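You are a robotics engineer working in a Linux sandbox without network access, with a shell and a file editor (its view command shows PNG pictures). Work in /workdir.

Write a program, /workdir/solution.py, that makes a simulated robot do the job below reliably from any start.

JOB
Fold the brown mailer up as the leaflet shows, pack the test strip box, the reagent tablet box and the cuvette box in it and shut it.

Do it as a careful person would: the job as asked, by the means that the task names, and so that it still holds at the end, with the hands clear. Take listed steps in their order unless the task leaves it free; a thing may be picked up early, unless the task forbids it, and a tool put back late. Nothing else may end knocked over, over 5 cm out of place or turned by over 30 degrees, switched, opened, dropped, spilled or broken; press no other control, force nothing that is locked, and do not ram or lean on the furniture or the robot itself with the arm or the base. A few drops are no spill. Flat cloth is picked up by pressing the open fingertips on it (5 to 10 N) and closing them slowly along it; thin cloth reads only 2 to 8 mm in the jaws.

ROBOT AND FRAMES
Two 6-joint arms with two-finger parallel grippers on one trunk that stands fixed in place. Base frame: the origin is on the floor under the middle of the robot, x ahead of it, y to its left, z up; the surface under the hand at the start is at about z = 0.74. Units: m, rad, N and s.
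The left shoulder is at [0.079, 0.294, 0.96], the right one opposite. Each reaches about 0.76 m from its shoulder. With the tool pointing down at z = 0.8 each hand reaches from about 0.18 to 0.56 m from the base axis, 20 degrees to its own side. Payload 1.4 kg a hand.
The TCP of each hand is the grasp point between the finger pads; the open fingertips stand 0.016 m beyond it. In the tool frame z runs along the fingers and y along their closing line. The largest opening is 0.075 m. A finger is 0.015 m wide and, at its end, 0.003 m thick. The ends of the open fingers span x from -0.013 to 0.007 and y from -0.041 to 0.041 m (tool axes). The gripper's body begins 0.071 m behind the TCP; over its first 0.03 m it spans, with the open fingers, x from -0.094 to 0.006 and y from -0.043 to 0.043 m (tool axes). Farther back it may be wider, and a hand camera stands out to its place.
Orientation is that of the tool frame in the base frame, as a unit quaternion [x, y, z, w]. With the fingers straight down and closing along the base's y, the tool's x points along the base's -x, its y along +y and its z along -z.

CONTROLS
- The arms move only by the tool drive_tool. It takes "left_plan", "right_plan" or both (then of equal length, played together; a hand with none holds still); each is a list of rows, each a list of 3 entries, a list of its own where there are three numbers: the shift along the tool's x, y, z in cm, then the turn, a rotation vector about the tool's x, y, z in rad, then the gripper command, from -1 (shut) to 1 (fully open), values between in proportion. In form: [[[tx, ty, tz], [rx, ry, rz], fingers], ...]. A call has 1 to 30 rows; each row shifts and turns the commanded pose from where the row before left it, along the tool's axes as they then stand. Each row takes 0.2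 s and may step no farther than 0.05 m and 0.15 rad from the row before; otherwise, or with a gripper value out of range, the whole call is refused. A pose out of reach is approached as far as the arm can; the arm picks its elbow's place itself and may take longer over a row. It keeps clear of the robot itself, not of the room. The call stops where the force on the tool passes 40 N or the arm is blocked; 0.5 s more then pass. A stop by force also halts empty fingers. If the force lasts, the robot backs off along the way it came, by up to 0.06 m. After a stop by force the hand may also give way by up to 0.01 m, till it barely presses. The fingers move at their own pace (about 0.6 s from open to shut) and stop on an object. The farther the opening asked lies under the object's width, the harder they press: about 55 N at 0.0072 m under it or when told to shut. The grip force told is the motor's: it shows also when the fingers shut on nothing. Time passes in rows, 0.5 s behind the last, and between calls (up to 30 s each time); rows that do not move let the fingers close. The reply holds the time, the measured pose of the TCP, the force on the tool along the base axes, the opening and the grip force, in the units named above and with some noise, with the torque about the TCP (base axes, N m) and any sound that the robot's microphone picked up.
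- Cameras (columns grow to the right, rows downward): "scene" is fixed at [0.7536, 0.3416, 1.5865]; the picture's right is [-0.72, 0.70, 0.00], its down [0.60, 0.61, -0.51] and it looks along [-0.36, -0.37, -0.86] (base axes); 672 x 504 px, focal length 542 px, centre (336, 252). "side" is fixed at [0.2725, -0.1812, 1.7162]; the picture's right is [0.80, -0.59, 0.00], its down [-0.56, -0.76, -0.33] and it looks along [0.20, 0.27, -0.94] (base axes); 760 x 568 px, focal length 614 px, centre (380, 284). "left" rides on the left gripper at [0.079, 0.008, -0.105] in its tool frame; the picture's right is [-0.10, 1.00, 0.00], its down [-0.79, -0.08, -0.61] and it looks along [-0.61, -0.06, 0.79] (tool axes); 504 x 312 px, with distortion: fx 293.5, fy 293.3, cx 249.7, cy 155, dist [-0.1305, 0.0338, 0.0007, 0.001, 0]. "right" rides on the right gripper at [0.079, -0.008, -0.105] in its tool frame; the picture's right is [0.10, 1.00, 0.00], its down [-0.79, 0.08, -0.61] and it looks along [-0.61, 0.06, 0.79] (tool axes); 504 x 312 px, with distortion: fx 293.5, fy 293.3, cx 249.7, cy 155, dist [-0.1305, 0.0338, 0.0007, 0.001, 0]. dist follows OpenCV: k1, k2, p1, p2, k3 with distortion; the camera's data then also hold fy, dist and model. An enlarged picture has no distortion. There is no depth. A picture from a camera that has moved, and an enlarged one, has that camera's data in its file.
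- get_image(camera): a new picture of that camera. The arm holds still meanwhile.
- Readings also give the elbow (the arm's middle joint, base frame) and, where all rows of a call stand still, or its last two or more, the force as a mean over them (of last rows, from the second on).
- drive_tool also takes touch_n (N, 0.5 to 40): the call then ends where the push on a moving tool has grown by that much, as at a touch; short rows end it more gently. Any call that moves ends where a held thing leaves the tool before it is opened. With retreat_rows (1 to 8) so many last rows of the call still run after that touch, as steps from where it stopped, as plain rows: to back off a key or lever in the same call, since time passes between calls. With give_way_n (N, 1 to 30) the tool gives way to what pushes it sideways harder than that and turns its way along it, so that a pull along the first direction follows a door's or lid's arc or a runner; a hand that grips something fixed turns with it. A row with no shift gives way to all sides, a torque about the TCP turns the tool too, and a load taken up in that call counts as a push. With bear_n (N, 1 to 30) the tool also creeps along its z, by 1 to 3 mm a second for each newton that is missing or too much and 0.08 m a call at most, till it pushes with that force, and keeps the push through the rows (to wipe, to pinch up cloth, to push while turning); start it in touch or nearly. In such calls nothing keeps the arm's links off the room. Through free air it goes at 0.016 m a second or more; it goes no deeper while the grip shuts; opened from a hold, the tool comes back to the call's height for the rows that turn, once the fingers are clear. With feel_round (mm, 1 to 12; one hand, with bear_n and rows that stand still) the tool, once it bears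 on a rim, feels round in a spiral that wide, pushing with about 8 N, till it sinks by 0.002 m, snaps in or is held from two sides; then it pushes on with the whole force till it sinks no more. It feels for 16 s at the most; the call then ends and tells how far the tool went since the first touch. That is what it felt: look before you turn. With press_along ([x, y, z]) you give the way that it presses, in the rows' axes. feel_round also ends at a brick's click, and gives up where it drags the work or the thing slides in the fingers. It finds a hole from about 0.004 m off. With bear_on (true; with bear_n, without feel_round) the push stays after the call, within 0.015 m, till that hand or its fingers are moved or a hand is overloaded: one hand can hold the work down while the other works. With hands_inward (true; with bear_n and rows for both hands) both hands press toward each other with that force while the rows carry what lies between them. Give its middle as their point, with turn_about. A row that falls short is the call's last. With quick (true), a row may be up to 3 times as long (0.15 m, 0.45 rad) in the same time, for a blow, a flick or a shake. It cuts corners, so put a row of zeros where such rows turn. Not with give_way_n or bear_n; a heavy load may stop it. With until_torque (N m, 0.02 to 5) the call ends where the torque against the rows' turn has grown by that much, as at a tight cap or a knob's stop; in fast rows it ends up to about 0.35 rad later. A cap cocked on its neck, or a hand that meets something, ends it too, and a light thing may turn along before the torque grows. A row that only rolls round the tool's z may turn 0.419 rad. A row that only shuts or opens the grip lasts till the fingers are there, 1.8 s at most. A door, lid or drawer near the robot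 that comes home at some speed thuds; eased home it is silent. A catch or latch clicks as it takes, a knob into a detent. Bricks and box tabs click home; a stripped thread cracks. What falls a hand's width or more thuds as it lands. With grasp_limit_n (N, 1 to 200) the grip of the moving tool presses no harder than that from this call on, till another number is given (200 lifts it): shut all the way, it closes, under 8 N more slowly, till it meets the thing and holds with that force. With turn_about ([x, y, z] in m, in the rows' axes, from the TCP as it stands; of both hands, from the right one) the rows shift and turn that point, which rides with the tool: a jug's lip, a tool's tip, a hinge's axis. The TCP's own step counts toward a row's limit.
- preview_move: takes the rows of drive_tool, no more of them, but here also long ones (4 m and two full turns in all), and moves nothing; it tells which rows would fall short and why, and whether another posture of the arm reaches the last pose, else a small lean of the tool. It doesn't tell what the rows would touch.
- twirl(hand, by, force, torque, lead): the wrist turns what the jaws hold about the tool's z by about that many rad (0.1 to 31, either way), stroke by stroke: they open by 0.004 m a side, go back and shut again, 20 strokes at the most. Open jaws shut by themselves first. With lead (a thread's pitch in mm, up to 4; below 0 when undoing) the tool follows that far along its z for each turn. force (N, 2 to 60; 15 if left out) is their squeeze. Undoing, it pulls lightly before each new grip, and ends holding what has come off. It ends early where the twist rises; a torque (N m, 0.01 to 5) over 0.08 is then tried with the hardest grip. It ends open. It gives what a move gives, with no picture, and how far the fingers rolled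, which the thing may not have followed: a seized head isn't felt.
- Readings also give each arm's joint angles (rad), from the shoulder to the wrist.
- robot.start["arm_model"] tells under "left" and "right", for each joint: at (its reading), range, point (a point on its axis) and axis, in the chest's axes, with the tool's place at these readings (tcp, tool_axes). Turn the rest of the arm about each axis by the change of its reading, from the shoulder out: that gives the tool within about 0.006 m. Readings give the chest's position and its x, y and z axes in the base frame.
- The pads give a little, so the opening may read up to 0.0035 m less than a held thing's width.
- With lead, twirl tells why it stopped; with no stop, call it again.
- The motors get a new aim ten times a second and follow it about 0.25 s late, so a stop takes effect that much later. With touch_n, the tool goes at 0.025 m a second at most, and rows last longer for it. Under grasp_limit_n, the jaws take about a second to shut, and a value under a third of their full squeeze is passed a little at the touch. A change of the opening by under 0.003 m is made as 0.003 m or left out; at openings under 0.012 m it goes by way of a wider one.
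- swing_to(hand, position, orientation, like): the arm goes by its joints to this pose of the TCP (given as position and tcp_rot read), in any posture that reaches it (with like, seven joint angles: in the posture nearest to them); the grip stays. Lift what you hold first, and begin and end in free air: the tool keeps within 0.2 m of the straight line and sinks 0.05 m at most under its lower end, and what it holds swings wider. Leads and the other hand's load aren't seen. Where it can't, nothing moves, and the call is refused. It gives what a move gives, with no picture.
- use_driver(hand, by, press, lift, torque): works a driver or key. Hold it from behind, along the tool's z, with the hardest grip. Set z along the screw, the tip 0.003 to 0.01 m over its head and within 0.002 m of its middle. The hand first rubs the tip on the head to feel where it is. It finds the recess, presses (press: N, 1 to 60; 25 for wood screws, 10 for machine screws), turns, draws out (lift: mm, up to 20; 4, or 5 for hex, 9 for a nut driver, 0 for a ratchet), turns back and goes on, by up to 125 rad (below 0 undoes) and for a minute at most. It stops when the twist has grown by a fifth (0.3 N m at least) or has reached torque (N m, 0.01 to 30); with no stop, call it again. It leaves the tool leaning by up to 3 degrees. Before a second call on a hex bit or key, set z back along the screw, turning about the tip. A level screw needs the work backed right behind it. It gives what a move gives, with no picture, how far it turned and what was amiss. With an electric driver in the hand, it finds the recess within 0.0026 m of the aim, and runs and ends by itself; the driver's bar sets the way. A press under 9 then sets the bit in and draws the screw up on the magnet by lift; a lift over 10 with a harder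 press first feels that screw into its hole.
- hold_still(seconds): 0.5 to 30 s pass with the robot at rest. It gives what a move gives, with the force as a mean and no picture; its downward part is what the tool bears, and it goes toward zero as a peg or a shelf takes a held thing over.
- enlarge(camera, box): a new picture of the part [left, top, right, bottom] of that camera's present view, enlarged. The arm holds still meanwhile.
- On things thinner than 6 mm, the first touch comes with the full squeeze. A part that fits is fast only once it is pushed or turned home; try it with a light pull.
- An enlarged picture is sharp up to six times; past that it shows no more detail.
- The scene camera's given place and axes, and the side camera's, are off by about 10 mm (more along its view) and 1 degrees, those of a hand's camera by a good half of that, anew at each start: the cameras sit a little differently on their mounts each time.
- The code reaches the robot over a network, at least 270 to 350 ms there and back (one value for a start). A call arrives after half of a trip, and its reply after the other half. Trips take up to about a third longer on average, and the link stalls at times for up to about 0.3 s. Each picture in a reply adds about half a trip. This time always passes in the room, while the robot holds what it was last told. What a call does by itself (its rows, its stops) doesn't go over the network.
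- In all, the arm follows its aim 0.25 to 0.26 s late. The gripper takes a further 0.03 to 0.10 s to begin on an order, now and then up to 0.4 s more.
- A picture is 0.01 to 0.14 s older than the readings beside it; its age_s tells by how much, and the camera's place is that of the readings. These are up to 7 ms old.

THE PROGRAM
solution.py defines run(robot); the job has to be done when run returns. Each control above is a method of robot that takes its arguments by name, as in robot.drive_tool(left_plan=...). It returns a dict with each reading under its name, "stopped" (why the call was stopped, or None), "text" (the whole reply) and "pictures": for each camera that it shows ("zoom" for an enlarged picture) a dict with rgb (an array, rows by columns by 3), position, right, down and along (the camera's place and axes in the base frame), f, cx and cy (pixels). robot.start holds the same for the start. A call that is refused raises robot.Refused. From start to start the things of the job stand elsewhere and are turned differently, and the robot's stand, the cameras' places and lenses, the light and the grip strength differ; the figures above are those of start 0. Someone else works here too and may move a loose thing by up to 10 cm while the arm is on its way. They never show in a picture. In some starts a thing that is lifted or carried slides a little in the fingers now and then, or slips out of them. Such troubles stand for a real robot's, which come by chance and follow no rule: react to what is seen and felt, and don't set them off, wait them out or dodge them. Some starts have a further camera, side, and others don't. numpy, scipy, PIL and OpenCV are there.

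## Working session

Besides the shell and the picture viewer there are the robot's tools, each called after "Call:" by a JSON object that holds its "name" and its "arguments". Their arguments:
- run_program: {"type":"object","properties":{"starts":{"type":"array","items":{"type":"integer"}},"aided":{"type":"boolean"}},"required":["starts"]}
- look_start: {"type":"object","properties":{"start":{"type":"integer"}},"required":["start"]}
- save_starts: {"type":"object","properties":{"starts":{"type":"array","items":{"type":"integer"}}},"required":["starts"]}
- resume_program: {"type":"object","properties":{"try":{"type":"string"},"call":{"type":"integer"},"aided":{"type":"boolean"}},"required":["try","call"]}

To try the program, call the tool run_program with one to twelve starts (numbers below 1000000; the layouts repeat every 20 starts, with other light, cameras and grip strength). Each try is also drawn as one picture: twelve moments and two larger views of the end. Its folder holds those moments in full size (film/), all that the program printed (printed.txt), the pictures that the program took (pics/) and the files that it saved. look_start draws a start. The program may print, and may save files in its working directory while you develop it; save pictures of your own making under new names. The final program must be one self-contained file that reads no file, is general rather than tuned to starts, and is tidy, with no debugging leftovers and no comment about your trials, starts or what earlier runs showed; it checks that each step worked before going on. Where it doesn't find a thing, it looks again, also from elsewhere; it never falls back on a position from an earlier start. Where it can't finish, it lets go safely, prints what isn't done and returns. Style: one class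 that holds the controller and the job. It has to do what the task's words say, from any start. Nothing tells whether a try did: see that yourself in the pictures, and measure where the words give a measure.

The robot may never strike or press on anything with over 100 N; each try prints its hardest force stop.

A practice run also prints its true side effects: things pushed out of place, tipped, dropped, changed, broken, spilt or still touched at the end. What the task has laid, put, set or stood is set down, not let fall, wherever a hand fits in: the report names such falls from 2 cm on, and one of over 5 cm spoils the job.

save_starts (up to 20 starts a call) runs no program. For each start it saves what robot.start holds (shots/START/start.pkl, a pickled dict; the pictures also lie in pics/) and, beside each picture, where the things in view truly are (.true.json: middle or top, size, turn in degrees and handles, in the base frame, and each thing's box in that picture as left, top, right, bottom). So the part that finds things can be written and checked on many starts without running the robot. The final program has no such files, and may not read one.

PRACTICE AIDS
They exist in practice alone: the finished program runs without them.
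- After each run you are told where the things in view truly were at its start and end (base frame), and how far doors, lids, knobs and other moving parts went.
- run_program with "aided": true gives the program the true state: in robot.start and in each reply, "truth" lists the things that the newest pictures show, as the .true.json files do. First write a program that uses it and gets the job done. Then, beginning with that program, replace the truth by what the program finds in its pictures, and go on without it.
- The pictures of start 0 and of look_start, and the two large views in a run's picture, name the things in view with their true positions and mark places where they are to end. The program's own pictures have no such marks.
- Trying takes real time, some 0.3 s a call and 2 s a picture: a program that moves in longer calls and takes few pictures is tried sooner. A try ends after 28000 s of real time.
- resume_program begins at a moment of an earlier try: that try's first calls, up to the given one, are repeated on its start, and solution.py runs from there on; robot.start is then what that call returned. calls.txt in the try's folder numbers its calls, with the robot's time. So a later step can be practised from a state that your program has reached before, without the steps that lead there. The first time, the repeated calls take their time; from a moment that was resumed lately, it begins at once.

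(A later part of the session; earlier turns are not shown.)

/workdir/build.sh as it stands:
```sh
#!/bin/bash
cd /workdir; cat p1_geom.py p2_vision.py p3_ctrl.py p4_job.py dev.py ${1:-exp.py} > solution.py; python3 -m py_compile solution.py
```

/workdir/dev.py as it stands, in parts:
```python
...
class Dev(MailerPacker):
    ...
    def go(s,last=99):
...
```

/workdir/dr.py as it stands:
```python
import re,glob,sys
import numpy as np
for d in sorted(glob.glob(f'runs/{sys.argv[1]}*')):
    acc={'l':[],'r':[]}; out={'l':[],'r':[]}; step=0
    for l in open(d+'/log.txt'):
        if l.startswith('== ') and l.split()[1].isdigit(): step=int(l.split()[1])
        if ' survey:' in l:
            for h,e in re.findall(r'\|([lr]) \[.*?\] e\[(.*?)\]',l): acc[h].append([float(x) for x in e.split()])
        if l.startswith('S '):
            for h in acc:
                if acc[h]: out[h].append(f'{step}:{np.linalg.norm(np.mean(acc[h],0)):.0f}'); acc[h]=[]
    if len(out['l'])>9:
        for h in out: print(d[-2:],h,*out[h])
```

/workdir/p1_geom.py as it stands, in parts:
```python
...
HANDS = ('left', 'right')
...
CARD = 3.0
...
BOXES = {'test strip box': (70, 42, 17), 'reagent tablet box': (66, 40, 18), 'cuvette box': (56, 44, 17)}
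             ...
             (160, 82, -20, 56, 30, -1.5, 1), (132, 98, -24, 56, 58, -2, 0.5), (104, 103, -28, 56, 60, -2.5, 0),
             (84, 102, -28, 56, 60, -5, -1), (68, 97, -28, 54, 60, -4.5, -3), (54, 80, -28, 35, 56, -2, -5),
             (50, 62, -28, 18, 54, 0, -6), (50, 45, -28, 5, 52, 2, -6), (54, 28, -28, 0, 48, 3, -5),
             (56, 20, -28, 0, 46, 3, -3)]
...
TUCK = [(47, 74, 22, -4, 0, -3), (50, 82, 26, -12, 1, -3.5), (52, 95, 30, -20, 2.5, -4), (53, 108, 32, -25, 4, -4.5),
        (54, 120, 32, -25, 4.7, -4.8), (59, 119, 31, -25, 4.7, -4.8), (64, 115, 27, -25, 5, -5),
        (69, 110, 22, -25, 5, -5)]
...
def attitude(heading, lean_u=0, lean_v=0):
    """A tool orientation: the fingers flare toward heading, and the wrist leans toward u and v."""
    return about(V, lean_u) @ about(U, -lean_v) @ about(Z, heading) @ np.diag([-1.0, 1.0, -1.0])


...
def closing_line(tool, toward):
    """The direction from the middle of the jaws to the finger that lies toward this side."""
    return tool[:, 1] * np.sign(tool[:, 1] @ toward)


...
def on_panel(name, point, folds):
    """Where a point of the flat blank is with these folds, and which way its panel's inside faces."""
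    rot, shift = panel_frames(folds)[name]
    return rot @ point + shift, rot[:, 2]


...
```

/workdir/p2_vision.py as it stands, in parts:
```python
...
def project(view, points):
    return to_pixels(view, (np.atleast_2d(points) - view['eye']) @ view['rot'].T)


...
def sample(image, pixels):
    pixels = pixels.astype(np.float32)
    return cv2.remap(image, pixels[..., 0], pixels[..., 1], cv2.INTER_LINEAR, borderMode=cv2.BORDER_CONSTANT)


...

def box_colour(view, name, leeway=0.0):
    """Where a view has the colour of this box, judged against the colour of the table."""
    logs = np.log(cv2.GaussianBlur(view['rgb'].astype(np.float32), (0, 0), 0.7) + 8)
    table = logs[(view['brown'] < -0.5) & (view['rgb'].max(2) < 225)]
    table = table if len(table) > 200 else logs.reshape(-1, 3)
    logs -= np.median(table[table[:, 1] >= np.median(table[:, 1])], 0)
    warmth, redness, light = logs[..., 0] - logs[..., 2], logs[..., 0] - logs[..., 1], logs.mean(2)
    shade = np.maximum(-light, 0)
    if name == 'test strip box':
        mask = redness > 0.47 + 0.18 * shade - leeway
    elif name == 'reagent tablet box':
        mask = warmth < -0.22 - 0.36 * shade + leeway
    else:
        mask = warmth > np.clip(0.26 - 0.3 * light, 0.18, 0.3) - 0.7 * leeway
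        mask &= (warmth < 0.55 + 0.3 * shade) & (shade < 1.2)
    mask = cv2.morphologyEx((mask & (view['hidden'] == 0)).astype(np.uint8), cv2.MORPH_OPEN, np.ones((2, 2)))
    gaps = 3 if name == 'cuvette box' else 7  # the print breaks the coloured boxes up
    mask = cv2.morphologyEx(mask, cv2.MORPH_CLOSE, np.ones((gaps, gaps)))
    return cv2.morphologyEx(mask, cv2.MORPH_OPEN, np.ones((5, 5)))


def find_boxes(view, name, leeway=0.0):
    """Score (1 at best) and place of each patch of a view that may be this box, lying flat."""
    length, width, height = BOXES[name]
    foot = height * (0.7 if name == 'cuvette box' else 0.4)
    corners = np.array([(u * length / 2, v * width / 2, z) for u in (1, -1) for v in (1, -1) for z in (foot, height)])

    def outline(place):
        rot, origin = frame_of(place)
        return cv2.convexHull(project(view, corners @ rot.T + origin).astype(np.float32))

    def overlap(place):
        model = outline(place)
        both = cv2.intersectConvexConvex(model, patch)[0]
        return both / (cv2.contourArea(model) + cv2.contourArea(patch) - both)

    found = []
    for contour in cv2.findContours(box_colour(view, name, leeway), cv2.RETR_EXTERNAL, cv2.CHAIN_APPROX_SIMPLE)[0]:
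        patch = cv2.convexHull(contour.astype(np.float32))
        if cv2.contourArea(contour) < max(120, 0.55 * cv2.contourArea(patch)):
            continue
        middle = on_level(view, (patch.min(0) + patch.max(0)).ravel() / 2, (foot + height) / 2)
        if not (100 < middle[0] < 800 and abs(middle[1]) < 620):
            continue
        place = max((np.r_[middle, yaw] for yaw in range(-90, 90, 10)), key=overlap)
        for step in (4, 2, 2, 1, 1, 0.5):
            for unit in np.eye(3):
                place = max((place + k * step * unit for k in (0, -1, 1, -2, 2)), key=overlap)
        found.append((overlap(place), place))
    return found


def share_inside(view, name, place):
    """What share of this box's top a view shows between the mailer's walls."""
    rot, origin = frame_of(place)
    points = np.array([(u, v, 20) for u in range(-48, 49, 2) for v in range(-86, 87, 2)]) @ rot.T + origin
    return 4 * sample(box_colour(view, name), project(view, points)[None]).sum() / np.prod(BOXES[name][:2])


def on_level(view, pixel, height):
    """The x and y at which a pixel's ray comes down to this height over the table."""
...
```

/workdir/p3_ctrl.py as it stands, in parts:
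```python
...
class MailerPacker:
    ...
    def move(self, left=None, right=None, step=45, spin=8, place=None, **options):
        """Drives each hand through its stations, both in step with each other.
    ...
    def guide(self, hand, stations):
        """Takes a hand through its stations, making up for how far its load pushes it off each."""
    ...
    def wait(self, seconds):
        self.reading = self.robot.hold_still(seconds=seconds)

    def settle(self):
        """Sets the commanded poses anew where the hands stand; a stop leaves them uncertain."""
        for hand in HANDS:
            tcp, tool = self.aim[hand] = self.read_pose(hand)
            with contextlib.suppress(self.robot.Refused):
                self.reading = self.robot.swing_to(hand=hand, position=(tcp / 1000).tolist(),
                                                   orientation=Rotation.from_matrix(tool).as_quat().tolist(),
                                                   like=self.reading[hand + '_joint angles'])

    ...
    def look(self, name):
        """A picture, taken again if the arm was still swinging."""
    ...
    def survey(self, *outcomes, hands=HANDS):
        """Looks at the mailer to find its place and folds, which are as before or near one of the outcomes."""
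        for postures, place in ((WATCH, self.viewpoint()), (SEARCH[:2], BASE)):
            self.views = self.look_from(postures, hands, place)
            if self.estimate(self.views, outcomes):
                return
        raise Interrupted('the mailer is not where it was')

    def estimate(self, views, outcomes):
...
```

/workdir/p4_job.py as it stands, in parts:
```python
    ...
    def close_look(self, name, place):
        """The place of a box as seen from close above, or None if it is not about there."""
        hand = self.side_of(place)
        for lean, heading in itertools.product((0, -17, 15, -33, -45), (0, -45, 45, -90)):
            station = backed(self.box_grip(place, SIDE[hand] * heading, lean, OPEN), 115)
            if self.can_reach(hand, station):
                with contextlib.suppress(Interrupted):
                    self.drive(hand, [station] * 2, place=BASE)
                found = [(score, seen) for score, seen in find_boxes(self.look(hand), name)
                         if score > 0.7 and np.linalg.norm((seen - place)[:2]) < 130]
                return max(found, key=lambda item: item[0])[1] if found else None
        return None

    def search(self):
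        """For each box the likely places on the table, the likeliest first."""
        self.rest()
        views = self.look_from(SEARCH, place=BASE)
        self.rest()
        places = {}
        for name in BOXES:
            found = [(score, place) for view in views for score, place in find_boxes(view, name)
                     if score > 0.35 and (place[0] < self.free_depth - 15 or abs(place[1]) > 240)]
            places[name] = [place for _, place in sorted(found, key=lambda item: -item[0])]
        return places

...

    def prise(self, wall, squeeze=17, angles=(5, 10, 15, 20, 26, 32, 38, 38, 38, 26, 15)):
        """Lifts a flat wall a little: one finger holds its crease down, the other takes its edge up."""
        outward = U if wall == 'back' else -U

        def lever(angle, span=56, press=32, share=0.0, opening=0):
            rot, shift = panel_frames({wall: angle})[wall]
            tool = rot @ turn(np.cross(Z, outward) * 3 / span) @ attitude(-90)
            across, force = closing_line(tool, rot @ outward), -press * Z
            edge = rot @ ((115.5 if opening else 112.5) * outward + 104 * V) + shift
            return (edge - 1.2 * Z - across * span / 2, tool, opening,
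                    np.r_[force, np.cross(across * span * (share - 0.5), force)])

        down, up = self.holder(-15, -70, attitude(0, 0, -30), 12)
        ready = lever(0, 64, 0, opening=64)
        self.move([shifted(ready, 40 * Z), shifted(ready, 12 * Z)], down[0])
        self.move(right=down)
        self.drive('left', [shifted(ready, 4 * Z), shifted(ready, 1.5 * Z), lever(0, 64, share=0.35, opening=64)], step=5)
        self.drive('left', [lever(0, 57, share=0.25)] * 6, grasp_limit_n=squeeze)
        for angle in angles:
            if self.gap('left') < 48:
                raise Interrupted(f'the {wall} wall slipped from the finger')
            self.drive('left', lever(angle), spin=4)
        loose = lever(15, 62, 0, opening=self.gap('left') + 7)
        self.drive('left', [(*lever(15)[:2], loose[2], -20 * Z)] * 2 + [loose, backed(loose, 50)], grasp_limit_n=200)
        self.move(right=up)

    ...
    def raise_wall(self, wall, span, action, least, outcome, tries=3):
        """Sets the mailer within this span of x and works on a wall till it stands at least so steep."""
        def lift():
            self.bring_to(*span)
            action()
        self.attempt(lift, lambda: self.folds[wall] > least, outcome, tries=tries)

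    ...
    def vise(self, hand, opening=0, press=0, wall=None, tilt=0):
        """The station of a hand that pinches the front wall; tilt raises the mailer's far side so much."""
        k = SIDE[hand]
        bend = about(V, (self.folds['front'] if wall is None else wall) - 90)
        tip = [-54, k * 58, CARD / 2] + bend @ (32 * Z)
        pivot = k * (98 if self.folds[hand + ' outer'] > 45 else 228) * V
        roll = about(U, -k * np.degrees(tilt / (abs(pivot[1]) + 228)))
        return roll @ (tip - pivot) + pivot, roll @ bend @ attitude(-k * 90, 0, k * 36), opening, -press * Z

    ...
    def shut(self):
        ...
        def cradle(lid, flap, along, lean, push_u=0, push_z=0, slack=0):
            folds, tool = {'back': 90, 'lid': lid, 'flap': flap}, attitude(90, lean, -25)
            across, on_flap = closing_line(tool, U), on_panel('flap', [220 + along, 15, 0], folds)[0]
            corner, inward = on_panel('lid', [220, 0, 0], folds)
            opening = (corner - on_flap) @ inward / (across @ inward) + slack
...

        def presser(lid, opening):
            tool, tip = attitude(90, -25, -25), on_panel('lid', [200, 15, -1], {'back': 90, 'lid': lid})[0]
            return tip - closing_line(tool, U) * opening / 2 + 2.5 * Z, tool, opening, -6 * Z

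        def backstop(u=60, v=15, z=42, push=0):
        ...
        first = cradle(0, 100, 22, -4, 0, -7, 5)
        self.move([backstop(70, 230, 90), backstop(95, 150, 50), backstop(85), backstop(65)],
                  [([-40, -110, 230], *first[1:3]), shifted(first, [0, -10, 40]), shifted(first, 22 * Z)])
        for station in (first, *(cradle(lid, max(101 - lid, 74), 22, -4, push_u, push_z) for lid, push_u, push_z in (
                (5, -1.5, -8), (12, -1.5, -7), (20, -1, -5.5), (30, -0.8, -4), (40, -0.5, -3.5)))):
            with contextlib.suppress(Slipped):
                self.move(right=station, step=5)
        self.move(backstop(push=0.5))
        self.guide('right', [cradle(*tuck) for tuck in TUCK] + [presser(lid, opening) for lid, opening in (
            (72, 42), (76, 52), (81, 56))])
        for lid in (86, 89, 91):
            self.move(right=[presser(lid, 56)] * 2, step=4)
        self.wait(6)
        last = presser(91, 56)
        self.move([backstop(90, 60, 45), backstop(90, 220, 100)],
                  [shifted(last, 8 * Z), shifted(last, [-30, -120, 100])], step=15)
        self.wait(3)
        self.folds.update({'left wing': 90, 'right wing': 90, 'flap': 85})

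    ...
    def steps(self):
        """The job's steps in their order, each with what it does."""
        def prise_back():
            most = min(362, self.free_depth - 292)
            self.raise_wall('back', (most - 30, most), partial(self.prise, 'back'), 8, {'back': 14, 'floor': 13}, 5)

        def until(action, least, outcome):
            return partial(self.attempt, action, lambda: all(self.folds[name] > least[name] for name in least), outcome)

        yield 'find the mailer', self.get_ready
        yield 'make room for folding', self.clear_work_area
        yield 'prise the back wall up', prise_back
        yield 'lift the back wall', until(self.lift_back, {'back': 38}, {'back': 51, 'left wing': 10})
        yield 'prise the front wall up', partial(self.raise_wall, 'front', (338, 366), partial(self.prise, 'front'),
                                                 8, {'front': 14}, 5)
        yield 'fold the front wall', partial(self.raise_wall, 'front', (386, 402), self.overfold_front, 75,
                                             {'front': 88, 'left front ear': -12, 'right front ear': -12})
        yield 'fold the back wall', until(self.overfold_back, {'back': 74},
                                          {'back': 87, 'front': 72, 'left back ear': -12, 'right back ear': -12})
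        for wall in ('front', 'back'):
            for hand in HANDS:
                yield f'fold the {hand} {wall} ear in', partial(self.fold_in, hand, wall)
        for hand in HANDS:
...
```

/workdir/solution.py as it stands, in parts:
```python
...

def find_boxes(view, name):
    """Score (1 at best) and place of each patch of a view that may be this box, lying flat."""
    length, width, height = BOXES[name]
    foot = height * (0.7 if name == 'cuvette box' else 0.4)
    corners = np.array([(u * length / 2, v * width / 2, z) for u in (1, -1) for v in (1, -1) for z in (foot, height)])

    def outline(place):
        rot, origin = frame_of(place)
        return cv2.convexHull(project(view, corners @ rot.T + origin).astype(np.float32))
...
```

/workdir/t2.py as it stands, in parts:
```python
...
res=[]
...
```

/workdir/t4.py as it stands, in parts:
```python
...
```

```bash
cd /workdir; python3 - <<'E'
def rep(f,*pairs):
    s=open(f).read()
    for a,b in pairs:
        assert s.count(a)==1,(f,a,s.count(a)); s=s.replace(a,b)
    open(f,'w').write(s)
rep('p1_geom.py',("""(84, 102, -28, 56, 60, -5, -1), (68, 97, -28, 54, 60, -4.5, -3), (54, 80, -28, 35, 56, -2, -5),
             (50, 62, -28, 18, 54, 0, -6), (50, 45, -28, 5, 52, 2, -6), (54, 28, -28, 0, 48, 3, -5),""",
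"""(85, 98, -28, 56, 60, -5.3, -1), (75, 89, -28, 54, 54, -4.5, -3.5), (70, 75, -28, 35, 46, -2.5, -6),
             (69, 61, -28, 18, 42, 0, -7.5), (61, 46, -28, 5, 46, 2, -6), (55, 28, -28, 0, 48, 3, -5),"""))
rep('p2_vision.py',("def find_boxes(view, name, leeway=0.0):","def find_boxes(view, name):"),
("""    found = []
    for contour in cv2.findContours(box_colour(view, name, leeway), cv2.RETR_EXTERNAL, cv2.CHAIN_APPROX_SIMPLE)[0]:
""","""    found = []
    masks = [box_colour(view, name, leeway) for leeway in (0, 0.1, -0.1)]
    for contour in sum((tuple(cv2.findContours(mask, cv2.RETR_EXTERNAL, cv2.CHAIN_APPROX_SIMPLE)[0])
                        for mask in masks), ()):
"""),
("""        found.append((overlap(place), place))
    return found
""","""        found.append((overlap(place), place))
    return distinct(found)


def distinct(found):
    \"\"\"Of scored places, the best of each that lie close together; the best of all first.\"\"\"
    kept = []
    for score, place in sorted(found, key=lambda item: -item[0]):
        if all(np.linalg.norm((place - other)[:2]) > 30 for _, other in kept):
            kept.append((score, place))
    return kept
"""),
("def box_colour(view, name, leeway=0.0):","def box_colour(view, name, leeway):"),
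("    return 4 * sample(box_colour(view, name), project(view, points)[None]).sum() / np.prod(BOXES[name][:2])",
 "    return 4 * sample(box_colour(view, name, 0.05), project(view, points)[None]).sum() / np.prod(BOXES[name][:2])"))
rep('p3_ctrl.py',("""            if self.estimate(self.views, outcomes):
""","""            if hands == HANDS:
                self.settle()
            if self.estimate(self.views, outcomes):
"""),('"""Sets the commanded poses anew where the hands stand; a stop leaves them uncertain."""','"""Sets the commanded poses anew where the hands stand; stops and long rows of steps blur them."""'))
rep('p4_job.py',
("def prise(self, wall, squeeze=17, angles=(5, 10, 15, 20, 26, 32, 38, 38, 38, 26, 15)):","def prise(self, wall, squeezes):"),
("grasp_limit_n=squeeze)\n        for angle in angles:","grasp_limit_n=next(squeezes))\n        for angle in (5, 10, 15, 20, 26, 32, 38, 38, 38, 26, 15):"),
("""        def prise_back():
            most = min(362, self.free_depth - 292)
            self.raise_wall('back', (most - 30, most), partial(self.prise, 'back'), 8, {'back': 14, 'floor': 13}, 5)
""","""        def prise(wall):
            most = min(362, self.free_depth - 292) if wall == 'back' else 366
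            self.raise_wall(wall, (most - 29, most), partial(self.prise, wall, itertools.cycle((25, 21, 27))), 8,
                            {'back': 14, 'floor': 13} if wall == 'back' else {'front': 14}, 6)
"""),
("'prise the back wall up', prise_back","'prise the back wall up', partial(prise, 'back')"),
("""partial(self.raise_wall, 'front', (338, 366), partial(self.prise, 'front'),
                                                 8, {'front': 14}, 5)""","partial(prise, 'front')"),
("tip = [-54, k * 58, CARD / 2]","tip = [-54, k * 54, CARD / 2]"),
("""        def presser(lid, opening):
            tool, tip = attitude(90, -25, -25), on_panel('lid', [200, 15, -1], {'back': 90, 'lid': lid})[0]
            return tip - closing_line(tool, U) * opening / 2 + 2.5 * Z, tool, opening, -6 * Z
""","""        def presser(lid, lean, push_u=0):
            tool, tip = attitude(90, lean, -25), on_panel('lid', [190, 15, -1], {'back': 90, 'lid': lid})[0]
            return tip - 19 * closing_line(tool, U) + 2.5 * Z, tool, 38, [push_u, 0, -6]
"""),
("""        self.guide('right', [cradle(*tuck) for tuck in TUCK] + [presser(lid, opening) for lid, opening in (
            (72, 42), (76, 52), (81, 56))])
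        for lid in (86, 89, 91):
            self.move(right=[presser(lid, 56)] * 2, step=4)
        self.wait(6)
        last = presser(91, 56)
""","""        self.guide('right', [cradle(*tuck) for tuck in TUCK])
        for press in ((74, -22, 2), (80, -8), (86, 3), (90, 8), (92.5, 9)):
            with contextlib.suppress(Slipped):
                self.move(right=[presser(*press)] * 2, step=4)
        self.wait(6)
        last = presser(92, 9)
"""),
("""                found = [(score, seen) for score, seen in find_boxes(self.look(hand), name)
                         if score > 0.7 and np.linalg.norm((seen - place)[:2]) < 130]
                return max(found, key=lambda item: item[0])[1] if found else None
""","""                return next((seen for score, seen in find_boxes(self.look(hand), name)
                             if score > 0.7 and np.linalg.norm((seen - place)[:2]) < 130), None)
"""),
("places[name] = [place for _, place in sorted(found, key=lambda item: -item[0])]","places[name] = [place for _, place in distinct(found)]"),
("if score > 0.35 and (place[0]","if score > 0.55 and (place[0]"),
)
open('rep.py','w').write('''def rep(f,*pairs):
    s=open(f).read()
    for a,b in pairs:
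        assert s.count(a)==1,(f,a,s.count(a)); s=s.replace(a,b)
    open(f,'w').write(s)
''')
E
cat > exp.py <<'E'
def run(robot):
    Dev(robot).go()
E
./build.sh
```

```text
(no output)
```

Call:
{"name": "run_program", "arguments": {"starts": [35,28,49,60,61,63,64,65,71,72], "aided": true}}

```text
start 35: the program ran to its end; ended at 1018 s after 567 calls; force stops 0; side effects: none; picture: runs/076_start35/film.png
truly, at the start (base frame, m): brown mailer middle [0.272, 0.086, 0.741], turned -124.0 degrees; test strip box middle [0.287, 0.38, 0.748], turned -94.0 degrees; brown mailer inside top [0.275, 0.084, 0.743], turned -124.0 degrees; reagent tablet box middle [0.487, 0.203, 0.749], turned -46.0 degrees; cuvette box middle [0.376, -0.17, 0.748], turned 18.0 degrees; brown mailer right back ear middle [0.275, -0.059, 0.741], turned to 0.0 degrees (shut 90.0, open 0.0); brown mailer right outer wall middle [0.2, -0.021, 0.741], turned to -0.0 degrees (shut 90.0, open 0.0); brown mailer right wall top middle [0.182, -0.049, 0.741], turned to 0.0 degrees (shut 90.0, open 0.0); brown mailer right lid wing middle [0.351, -0.098, 0.741], turned to 0.0 degrees (shut 90.0, open 0.0); brown mailer back wall middle [0.342, 0.039, 0.741], turned to -0.0 degrees (shut 90.0, open 0.0); brown mailer right inner wall middle [0.163, -0.077, 0.741], turned to 0.0 degrees (shut 90.0, open 0.0); brown mailer lid middle [0.411, -0.006, 0.741], turned to -0.0 degrees (shut 90.0, open 0.0); brown mailer left wall top middle [0.362, 0.222, 0.741], turned to 0.0 degrees (shut 90.0, open 0.0); brown mailer left inner wall middle [0.38, 0.25, 0.741], turned to 0.0 degrees (shut 90.0, open 0.0); brown mailer right front ear middle [0.137, 0.033, 0.741], turned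 to -0.0 degrees (shut 90.0, open 0.0); brown mailer left outer wall middle [0.343, 0.194, 0.741], turned to -0.0 degrees (shut 90.0, open 0.0)
truly, at the end (base frame, m): brown mailer middle [0.399, 0.011, 0.741], turned -93.0 degrees; test strip box middle [0.403, 0.067, 0.751], turned -94.0 degrees; reagent tablet box middle [0.404, 0.012, 0.752], turned -93.0 degrees; cuvette box middle [0.397, -0.045, 0.751], turned 87.0 degrees; brown mailer left wall top middle [0.404, 0.106, 0.803], turned to 80.3 degrees (shut 90.0, open 0.0); brown mailer right wall top middle [0.395, -0.084, 0.803], turned to 80.9 degrees (shut 90.0, open 0.0); brown mailer left front ear middle [0.373, 0.108, 0.771], turned to 89.5 degrees (shut 90.0, open 0.0); brown mailer left outer wall middle [0.404, 0.11, 0.772], turned to 89.6 degrees (shut 90.0, open 0.0); brown mailer right front ear middle [0.364, -0.082, 0.771], turned to 89.5 degrees (shut 90.0, open 0.0); brown mailer left inner wall middle [0.403, 0.102, 0.774], turned to 98.9 degrees (shut 90.0, open 0.0); brown mailer right outer wall middle [0.394, -0.087, 0.772], turned to 89.6 degrees (shut 90.0, open 0.0); brown mailer left lid wing middle [0.404, 0.097, 0.779], turned to 92.8 degrees (shut 90.0, open 0.0); brown mailer right inner wall middle [0.395, -0.08, 0.774], turned to 98.4 degrees (shut 90.0, open 0.0); brown mailer right lid wing middle [0.396, -0.076, 0.778], turned to 89.6 degrees (shut 90.0, open 0.0); brown mailer left back ear middle [0.433, 0.105, 0.77], turned to 89.5 degrees (shut 90.0, open 0.0); brown mailer right back ear middle [0.424, -0.085, 0.77], turned to 89.5 degrees (shut 90.0, open 0.0)
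truly, parts that move: brown mailer right back ear turns from 90 (shut) to 0 (open) degrees: 0 at the start, -28.4 to 144.9 on the way, 89.5 at the end; brown mailer right outer wall turns from 90 (shut) to 0 (open) degrees: -0 at the start, -0.1 to 90.4 on the way, 89.6 at the end; brown mailer right wall top turns from 90 (shut) to 0 (open) degrees: 0 at the start, 0 to 98.4 on the way, 80.9 at the end; brown mailer right lid wing turns from 90 (shut) to 0 (open) degrees: 0 at the start, 0 to 153.6 on the way, 89.6 at the end; brown mailer back wall turns from 90 (shut) to 0 (open) degrees: -0 at the start, -0 to 148.4 on the way, 91.2 at the end; brown mailer right inner wall turns from 90 (shut) to 0 (open) degrees: 0 at the start, 0 to 109.9 on the way, 98.4 at the end; brown mailer lid turns from 90 (shut) to 0 (open) degrees: -0 at the start, -0.6 to 90.5 on the way, 90.5 at the end; brown mailer left wall top turns from 90 (shut) to 0 (open) degrees: 0 at the start, 0 to 97.9 on the way, 80.3 at the end

start 28: the program ran to its end; ended at 998 s after 552 calls; force stops 0; side effects: none; picture: runs/076_start28/film.png
truly, at the start (base frame, m): brown mailer middle [0.304, 0.031, 0.741], turned -95.0 degrees; test strip box middle [0.247, 0.391, 0.748], turned -85.0 degrees; brown mailer inside top [0.308, 0.031, 0.743], turned -95.0 degrees; reagent tablet box middle [0.548, 0.32, 0.749], turned 169.0 degrees; cuvette box middle [0.213, -0.333, 0.748], turned 149.0 degrees; brown mailer left inner wall middle [0.322, 0.226, 0.741], turned to 0.0 degrees (shut 90.0, open 0.0); brown mailer left wall top middle [0.319, 0.193, 0.741], turned to 0.0 degrees (shut 90.0, open 0.0); brown mailer left outer wall middle [0.316, 0.159, 0.741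], turned to -0.0 degrees (shut 90.0, open 0.0); brown mailer right outer wall middle [0.293, -0.098, 0.741], turned to -0.0 degrees (shut 90.0, open 0.0); brown mailer left front ear middle [0.232, 0.156, 0.741], turned to -0.0 degrees (shut 90.0, open 0.0); brown mailer right front ear middle [0.211, -0.08, 0.741], turned to -0.0 degrees (shut 90.0, open 0.0); brown mailer left back ear middle [0.398, 0.142, 0.741], turned to 0.0 degrees (shut 90.0, open 0.0); brown mailer right wall top middle [0.29, -0.131, 0.741], turned to 0.0 degrees (shut 90.0, open 0.0); brown mailer front wall middle [0.221, 0.038, 0.741], turned to 0.0 degrees (shut 90.0, open 0.0); brown mailer right inner wall middle [0.287, -0.164, 0.741], turned to 0.0 degrees (shut 90.0, open 0.0); brown mailer right back ear middle [0.377, -0.095, 0.741], turned to 0.0 degrees (shut 90.0, open 0.0)
truly, at the end (base frame, m): brown mailer middle [0.382, -0.001, 0.741], turned -91.0 degrees; brown mailer inside top [0.386, -0.001, 0.743], turned -91.0 degrees; reagent tablet box middle [0.385, -0.003, 0.752], turned -92.0 degrees; cuvette box middle [0.385, -0.057, 0.751], turned 89.0 degrees; brown mailer left wall top middle [0.385, 0.094, 0.803], turned to 82.5 degrees (shut 90.0, open 0.0); brown mailer right wall top middle [0.38, -0.096, 0.803], turned to 80.9 degrees (shut 90.0, open 0.0); brown mailer left front ear middle [0.354, 0.095, 0.771], turned to 89.5 degrees (shut 90.0, open 0.0); brown mailer right front ear middle [0.35, -0.095, 0.771], turned to 89.5 degrees (shut 90.0, open 0.0); brown mailer left outer wall middle [0.385, 0.098, 0.772], turned to 89.6 degrees (shut 90.0, open 0.0); brown mailer right outer wall middle [0.38, -0.099, 0.772], turned to 89.6 degrees (shut 90.0,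 open 0.0); brown mailer left inner wall middle [0.384, 0.09, 0.773], turned to 96.8 degrees (shut 90.0, open 0.0); brown mailer left lid wing middle [0.384, 0.085, 0.78], turned to 93.4 degrees (shut 90.0, open 0.0); brown mailer right lid wing middle [0.38, -0.088, 0.78], turned to 89.0 degrees (shut 90.0, open 0.0); brown mailer right inner wall middle [0.38, -0.092, 0.774], turned to 98.3 degrees (shut 90.0, open 0.0); brown mailer left back ear middle [0.414, 0.094, 0.77], turned to 89.5 degrees (shut 90.0, open 0.0); brown mailer right back ear middle [0.41, -0.097, 0.77], turned to 89.5 degrees (shut 90.0, open 0.0)
truly, parts that move: brown mailer left inner wall turns from 90 (shut) to 0 (open) degrees: 0 at the start, 0 to 109.5 on the way, 96.8 at the end; brown mailer left wall top turns from 90 (shut) to 0 (open) degrees: 0 at the start, 0 to 97.9 on the way, 82.5 at the end; brown mailer left outer wall turns from 90 (shut) to 0 (open) degrees: -0 at the start, -0.1 to 90.4 on the way, 89.6 at the end; brown mailer right outer wall turns from 90 (shut) to 0 (open) degrees: -0 at the start, -0.1 to 90.4 on the way, 89.6 at the end; brown mailer left front ear turns from 90 (shut) to 0 (open) degrees: -0 at the start, -24.5 to 146.7 on the way, 89.5 at the end; brown mailer right front ear turns from 90 (shut) to 0 (open) degrees: -0 at the start, -24.5 to 153.6 on the way, 89.5 at the end; brown mailer left back ear turns from 90 (shut) to 0 (open) degrees: 0 at the start, -12.3 to 143.7 on the way, 89.5 at the end; brown mailer right wall top turns from 90 (shut) to 0 (open) degrees: 0 at the start, 0 to 97.9 on the way, 80.9 at the end

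start 49: the program ran to its end; ended at 286 s after 175 calls; force stops 0; side effects: none; picture: runs/076_start49/film.png
truly, at the start (base frame, m): brown mailer middle [0.273, 0.02, 0.741], turned -97.0 degrees; test strip box middle [0.279, 0.321, 0.748], turned -31.0 degrees; brown mailer inside top [0.277, 0.02, 0.743], turned -97.0 degrees; reagent tablet box middle [0.435, 0.203, 0.749], turned -56.0 degrees; cuvette box middle [0.478, -0.273, 0.748], turned -140.0 degrees; brown mailer right back ear middle [0.341, -0.108, 0.741], turned to 0.0 degrees (shut 90.0, open 0.0); brown mailer right outer wall middle [0.257, -0.108, 0.741], turned to -0.0 degrees (shut 90.0, open 0.0); brown mailer left back ear middle [0.37, 0.128, 0.741], turned to 0.0 degrees (shut 90.0, open 0.0); brown mailer left inner wall middle [0.297, 0.215, 0.741], turned to 0.0 degrees (shut 90.0, open 0.0); brown mailer right wall top middle [0.253, -0.142, 0.741], turned to 0.0 degrees (shut 90.0, open 0.0); brown mailer back wall middle [0.357, 0.01, 0.741], turned to -0.0 degrees (shut 90.0, open 0.0); brown mailer left wall top middle [0.293, 0.182, 0.741], turned to 0.0 degrees (shut 90.0, open 0.0); brown mailer right lid wing middle [0.426, -0.109, 0.741], turned to 0.0 degrees (shut 90.0, open 0.0); brown mailer left outer wall middle [0.289, 0.148, 0.741], turned to -0.0 degrees (shut 90.0, open 0.0); brown mailer right inner wall middle [0.249, -0.175, 0.741], turned to 0.0 degrees (shut 90.0, open 0.0); brown mailer left lid wing middle [0.453, 0.108, 0.741], turned to 0.0 degrees (shut 90.0, open 0.0)
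truly, at the end (base frame, m): brown mailer middle [0.371, 0.12, 0.765], turned -40.0 degrees; test strip box middle [0.387, 0.423, 0.748], turned -91.0 degrees; brown mailer inside top [0.374, 0.123, 0.765], turned -40.0 degrees; reagent tablet box middle [0.496, 0.425, 0.749], turned -90.0 degrees; cuvette box middle [0.38, -0.437, 0.748], turned -90.0 degrees; brown mailer left lid wing middle [0.39, 0.313, 0.761], turned to 13.1 degrees (shut 90.0, open 0.0); brown mailer tuck flap middle [0.524, 0.304, 0.766], turned to 0.1 degrees (shut 90.0, open 0.0); brown mailer left back ear middle [0.329, 0.255, 0.746], turned to 1.1 degrees (shut 90.0, open 0.0); brown mailer lid middle [0.474, 0.244, 0.756], turned to -0.3 degrees (shut 90.0, open 0.0); brown mailer left wall top middle [0.246, 0.224, 0.766], turned to 1.0 degrees (shut 90.0, open 0.0); brown mailer left outer wall middle [0.272, 0.202, 0.766], turned to 0.2 degrees (shut 90.0, open 0.0); brown mailer left inner wall middle [0.221, 0.246, 0.767], turned to 1.1 degrees (shut 90.0, open 0.0); brown mailer back wall middle [0.421, 0.18, 0.746], turned to 33.3 degrees (shut 90.0, open 0.0); brown mailer left front ear middle [0.234, 0.14, 0.807], turned to -4.5 degrees (shut 90.0, open 0.0); brown mailer right lid wing middle [0.558, 0.174, 0.757], turned to 1.4 degrees (shut 90.0, open 0.0); brown mailer front wall middle [0.325, 0.065, 0.809], turned to 15.1 degrees (shut 90.0, open 0.0)
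truly, parts that move: brown mailer right back ear turns from 90 (shut) to 0 (open) degrees: 0 at the start, 0 to 8.7 on the way, 2 at the end; brown mailer right outer wall turns from 90 (shut) to 0 (open) degrees: -0 at the start, -0 to 14.4 on the way, 0.3 at the end; brown mailer left back ear turns from 90 (shut) to 0 (open) degrees: 0 at the start, -0.7 to 1.3 on the way, 1.1 at the end; brown mailer left inner wall turns from 90 (shut) to 0 (open) degrees: 0 at the start, 0 to 1.1 on the way, 1.1 at the end; brown mailer right wall top turns from 90 (shut) to 0 (open) degrees: 0 at the start, 0 to 2.2 on the way, 2.2 at the end; brown mailer back wall turns from 90 (shut) to 0 (open) degrees: -0 at the start, -0 to 96.8 on the way, 33.3 at the end; brown mailer left wall top turns from 90 (shut) to 0 (open) degrees: 0 at the start, 0 to 1 on the way, 1 at the end; brown mailer right lid wing turns from 90 (shut) to 0 (open) degrees: 0 at the start, 0 to 1.4 on the way, 1.4 at the end

start 60: the program ran to its end; ended at 1050 s after 549 calls; force stops 0; side effects: none; picture: runs/076_start60/film.png
truly, at the start (base frame, m): brown mailer middle [0.381, 0.035, 0.741], turned -109.0 degrees; test strip box middle [0.588, 0.28, 0.748], turned 170.0 degrees; brown mailer inside top [0.385, 0.033, 0.743], turned -109.0 degrees; reagent tablet box middle [0.62, 0.202, 0.749], turned 89.0 degrees; cuvette box middle [0.45, -0.307, 0.748], turned -36.0 degrees; brown mailer right outer wall middle [0.34, -0.088, 0.741], turned to -0.0 degrees (shut 90.0, open 0.0); brown mailer right wall top middle [0.329, -0.12, 0.741], turned to 0.0 degrees (shut 90.0, open 0.0); brown mailer right inner wall middle [0.318, -0.151, 0.741], turned to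 0.0 degrees (shut 90.0, open 0.0); brown mailer right front ear middle [0.264, -0.051, 0.741], turned to -0.0 degrees (shut 90.0, open 0.0); brown mailer right back ear middle [0.422, -0.104, 0.741], turned to 0.0 degrees (shut 90.0, open 0.0); brown mailer front wall middle [0.301, 0.061, 0.741], turned to 0.0 degrees (shut 90.0, open 0.0); brown mailer back wall middle [0.461, 0.008, 0.741], turned to -0.0 degrees (shut 90.0, open 0.0); brown mailer right lid wing middle [0.505, -0.122, 0.741], turned to 0.0 degrees (shut 90.0, open 0.0); brown mailer lid middle [0.54, -0.018, 0.741], turned to -0.0 degrees (shut 90.0, open 0.0); brown mailer left front ear middle [0.34, 0.174, 0.741], turned to -0.0 degrees (shut 90.0, open 0.0); brown mailer left outer wall middle [0.422, 0.157, 0.741], turned to -0.0 degrees (shut 90.0, open 0.0)
truly, at the end (base frame, m): brown mailer middle [0.401, 0.003, 0.741], turned -92.0 degrees; test strip box middle [0.407, 0.058, 0.751], turned -93.0 degrees; brown mailer inside top [0.405, 0.003, 0.743], turned -92.0 degrees; reagent tablet box middle [0.403, 0.004, 0.752], turned 87.0 degrees; cuvette box middle [0.398, -0.052, 0.751], turned 88.0 degrees; brown mailer left wall top middle [0.404, 0.098, 0.803], turned to 80.5 degrees (shut 90.0, open 0.0); brown mailer right wall top middle [0.398, -0.092, 0.803], turned to 81.4 degrees (shut 90.0, open 0.0); brown mailer left front ear middle [0.373, 0.099, 0.771], turned to 89.5 degrees (shut 90.0, open 0.0); brown mailer right front ear middle [0.368, -0.091, 0.771], turned to 89.5 degrees (shut 90.0, open 0.0); brown mailer left outer wall middle [0.404, 0.101, 0.772], turned to 89.6 degrees (shut 90.0, open 0.0); brown mailer right outer wall middle [0.398, -0.096, 0.772],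 turned to 89.6 degrees (shut 90.0, open 0.0); brown mailer left inner wall middle [0.404, 0.094, 0.774], turned to 98.7 degrees (shut 90.0, open 0.0); brown mailer left lid wing middle [0.404, 0.088, 0.779], turned to 93.5 degrees (shut 90.0, open 0.0); brown mailer right lid wing middle [0.399, -0.084, 0.779], turned to 90.5 degrees (shut 90.0, open 0.0); brown mailer right inner wall middle [0.399, -0.089, 0.774], turned to 97.8 degrees (shut 90.0, open 0.0); brown mailer left back ear middle [0.434, 0.097, 0.77], turned to 89.5 degrees (shut 90.0, open 0.0)
truly, parts that move: brown mailer right outer wall turns from 90 (shut) to 0 (open) degrees: -0 at the start, -0.1 to 90.4 on the way, 89.6 at the end; brown mailer right wall top turns from 90 (shut) to 0 (open) degrees: 0 at the start, 0 to 98.2 on the way, 81.4 at the end; brown mailer right inner wall turns from 90 (shut) to 0 (open) degrees: 0 at the start, 0 to 106.7 on the way, 97.8 at the end; brown mailer right front ear turns from 90 (shut) to 0 (open) degrees: -0 at the start, -24.7 to 153.8 on the way, 89.5 at the end; brown mailer right back ear turns from 90 (shut) to 0 (open) degrees: 0 at the start, -24.3 to 146.3 on the way, 89.5 at the end; brown mailer front wall turns from 90 (shut) to 0 (open) degrees: 0 at the start, 0 to 145.3 on the way, 89.2 at the end; brown mailer back wall turns from 90 (shut) to 0 (open) degrees: -0 at the start, -0 to 146.7 on the way, 91.2 at the end; brown mailer right lid wing turns from 90 (shut) to 0 (open) degrees: 0 at the start, 0 to 154.4 on the way, 90.5 at the end

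start 61: the program ran to its end; ended at 962 s after 528 calls; force stops 1, the hardest at 40 N; side effects: none; picture: runs/076_start61/film.png
truly, at the start (base frame, m): brown mailer middle [0.279, 0.124, 0.741], turned -82.0 degrees; test strip box middle [0.519, 0.338, 0.748], turned 40.0 degrees; brown mailer inside top [0.283, 0.125, 0.743], turned -82.0 degrees; reagent tablet box middle [0.411, 0.412, 0.749], turned 118.0 degrees; cuvette box middle [0.346, -0.202, 0.748], turned -82.0 degrees; brown mailer right outer wall middle [0.297, -0.004, 0.741], turned to -0.0 degrees (shut 90.0, open 0.0); brown mailer right front ear middle [0.214, -0.005, 0.741], turned to -0.0 degrees (shut 90.0, open 0.0); brown mailer right wall top middle [0.302, -0.037, 0.741], turned to 0.0 degrees (shut 90.0, open 0.0); brown mailer left inner wall middle [0.251, 0.318, 0.741], turned to 0.0 degrees (shut 90.0, open 0.0); brown mailer left wall top middle [0.255, 0.285, 0.741], turned to 0.0 degrees (shut 90.0, open 0.0); brown mailer front wall middle [0.195, 0.112, 0.741], turned to -0.0 degrees (shut 90.0, open 0.0); brown mailer right inner wall middle [0.307, -0.07, 0.741], turned to 0.0 degrees (shut 90.0, open 0.0); brown mailer right back ear middle [0.378, 0.018, 0.741], turned to 0.0 degrees (shut 90.0, open 0.0); brown mailer left back ear middle [0.344, 0.253, 0.741], turned to 0.0 degrees (shut 90.0, open 0.0); brown mailer left outer wall middle [0.26, 0.252, 0.741], turned to -0.0 degrees (shut 90.0, open 0.0); brown mailer back wall middle [0.363, 0.136, 0.741], turned to -0.0 degrees (shut 90.0, open 0.0)
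truly, at the end (base frame, m): brown mailer middle [0.365, 0.009, 0.741], turned -89.0 degrees; test strip box middle [0.369, 0.067, 0.751], turned 90.0 degrees; reagent tablet box middle [0.367, 0.01, 0.752], turned 89.0 degrees; cuvette box middle [0.368, -0.046, 0.751], turned -89.0 degrees; brown mailer left wall top middle [0.363, 0.104, 0.803], turned to 81.6 degrees (shut 90.0, open 0.0); brown mailer right wall top middle [0.367, -0.086, 0.803], turned to 81.3 degrees (shut 90.0, open 0.0); brown mailer left front ear middle [0.333, 0.104, 0.771], turned to 89.5 degrees (shut 90.0, open 0.0); brown mailer right front ear middle [0.336, -0.086, 0.771], turned to 89.5 degrees (shut 90.0, open 0.0); brown mailer left outer wall middle [0.363, 0.108, 0.772], turned to 89.6 degrees (shut 90.0, open 0.0); brown mailer right outer wall middle [0.367, -0.089, 0.772], turned to 89.6 degrees (shut 90.0, open 0.0); brown mailer right lid wing middle [0.367, -0.078, 0.779], turned to 89.0 degrees (shut 90.0, open 0.0); brown mailer left inner wall middle [0.363, 0.101, 0.774], turned to 97.7 degrees (shut 90.0, open 0.0); brown mailer right inner wall middle [0.366, -0.082, 0.774], turned to 98.0 degrees (shut 90.0, open 0.0); brown mailer left lid wing middle [0.364, 0.095, 0.779], turned to 92.8 degrees (shut 90.0, open 0.0); brown mailer left back ear middle [0.393, 0.105, 0.77], turned to 89.5 degrees (shut 90.0, open 0.0); brown mailer lid middle [0.365, 0.009, 0.801], turned to 89.9 degrees (shut 90.0, open 0.0)
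truly, parts that move: brown mailer right outer wall turns from 90 (shut) to 0 (open) degrees: -0 at the start, -0.1 to 90.4 on the way, 89.6 at the end; brown mailer right front ear turns from 90 (shut) to 0 (open) degrees: -0 at the start, -24.7 to 148.7 on the way, 89.5 at the end; brown mailer right wall top turns from 90 (shut) to 0 (open) degrees: 0 at the start, 0 to 97.9 on the way, 81.3 at the end; brown mailer left inner wall turns from 90 (shut) to 0 (open) degrees: 0 at the start, 0 to 109.9 on the way, 97.7 at the end; brown mailer left wall top turns from 90 (shut) to 0 (open) degrees: 0 at the start, 0 to 97.7 on the way, 81.6 at the end; brown mailer front wall turns from 90 (shut) to 0 (open) degrees: -0 at the start, -0 to 145.3 on the way, 89.1 at the end; brown mailer right inner wall turns from 90 (shut) to 0 (open) degrees: 0 at the start, 0 to 106.5 on the way, 98 at the end; brown mailer right back ear turns from 90 (shut) to 0 (open) degrees: 0 at the start, -24 to 150.3 on the way, 89.5 at the end

start 63: the program ran to its end; ended at 1145 s after 624 calls; force stops 0; side effects: none; picture: runs/076_start63/film.png
truly, at the start (base frame, m): brown mailer middle [0.392, 0.032, 0.741], turned -99.0 degrees; test strip box middle [0.428, 0.415, 0.748], turned 83.0 degrees; brown mailer inside top [0.396, 0.031, 0.743], turned -99.0 degrees; reagent tablet box middle [0.361, 0.322, 0.749], turned 73.0 degrees; cuvette box middle [0.469, -0.207, 0.748], turned 155.0 degrees; brown mailer left front ear middle [0.329, 0.162, 0.741], turned to -0.0 degrees (shut 90.0, open 0.0); brown mailer left inner wall middle [0.423, 0.226, 0.741], turned to 0.0 degrees (shut 90.0, open 0.0); brown mailer left wall top middle [0.418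, 0.193, 0.741], turned to 0.0 degrees (shut 90.0, open 0.0); brown mailer left outer wall middle [0.412, 0.159, 0.741], turned to -0.0 degrees (shut 90.0, open 0.0); brown mailer front wall middle [0.309, 0.045, 0.741], turned to 0.0 degrees (shut 90.0, open 0.0); brown mailer left back ear middle [0.493, 0.136, 0.741], turned to 0.0 degrees (shut 90.0, open 0.0); brown mailer right inner wall middle [0.362, -0.162, 0.741], turned to 0.0 degrees (shut 90.0, open 0.0); brown mailer back wall middle [0.476, 0.019, 0.741], turned to -0.0 degrees (shut 90.0, open 0.0); brown mailer right wall top middle [0.367, -0.129, 0.741], turned to 0.0 degrees (shut 90.0, open 0.0); brown mailer left lid wing middle [0.575, 0.114, 0.741], turned to 0.0 degrees (shut 90.0, open 0.0); brown mailer right outer wall middle [0.372, -0.096, 0.741], turned to -0.0 degrees (shut 90.0, open 0.0)
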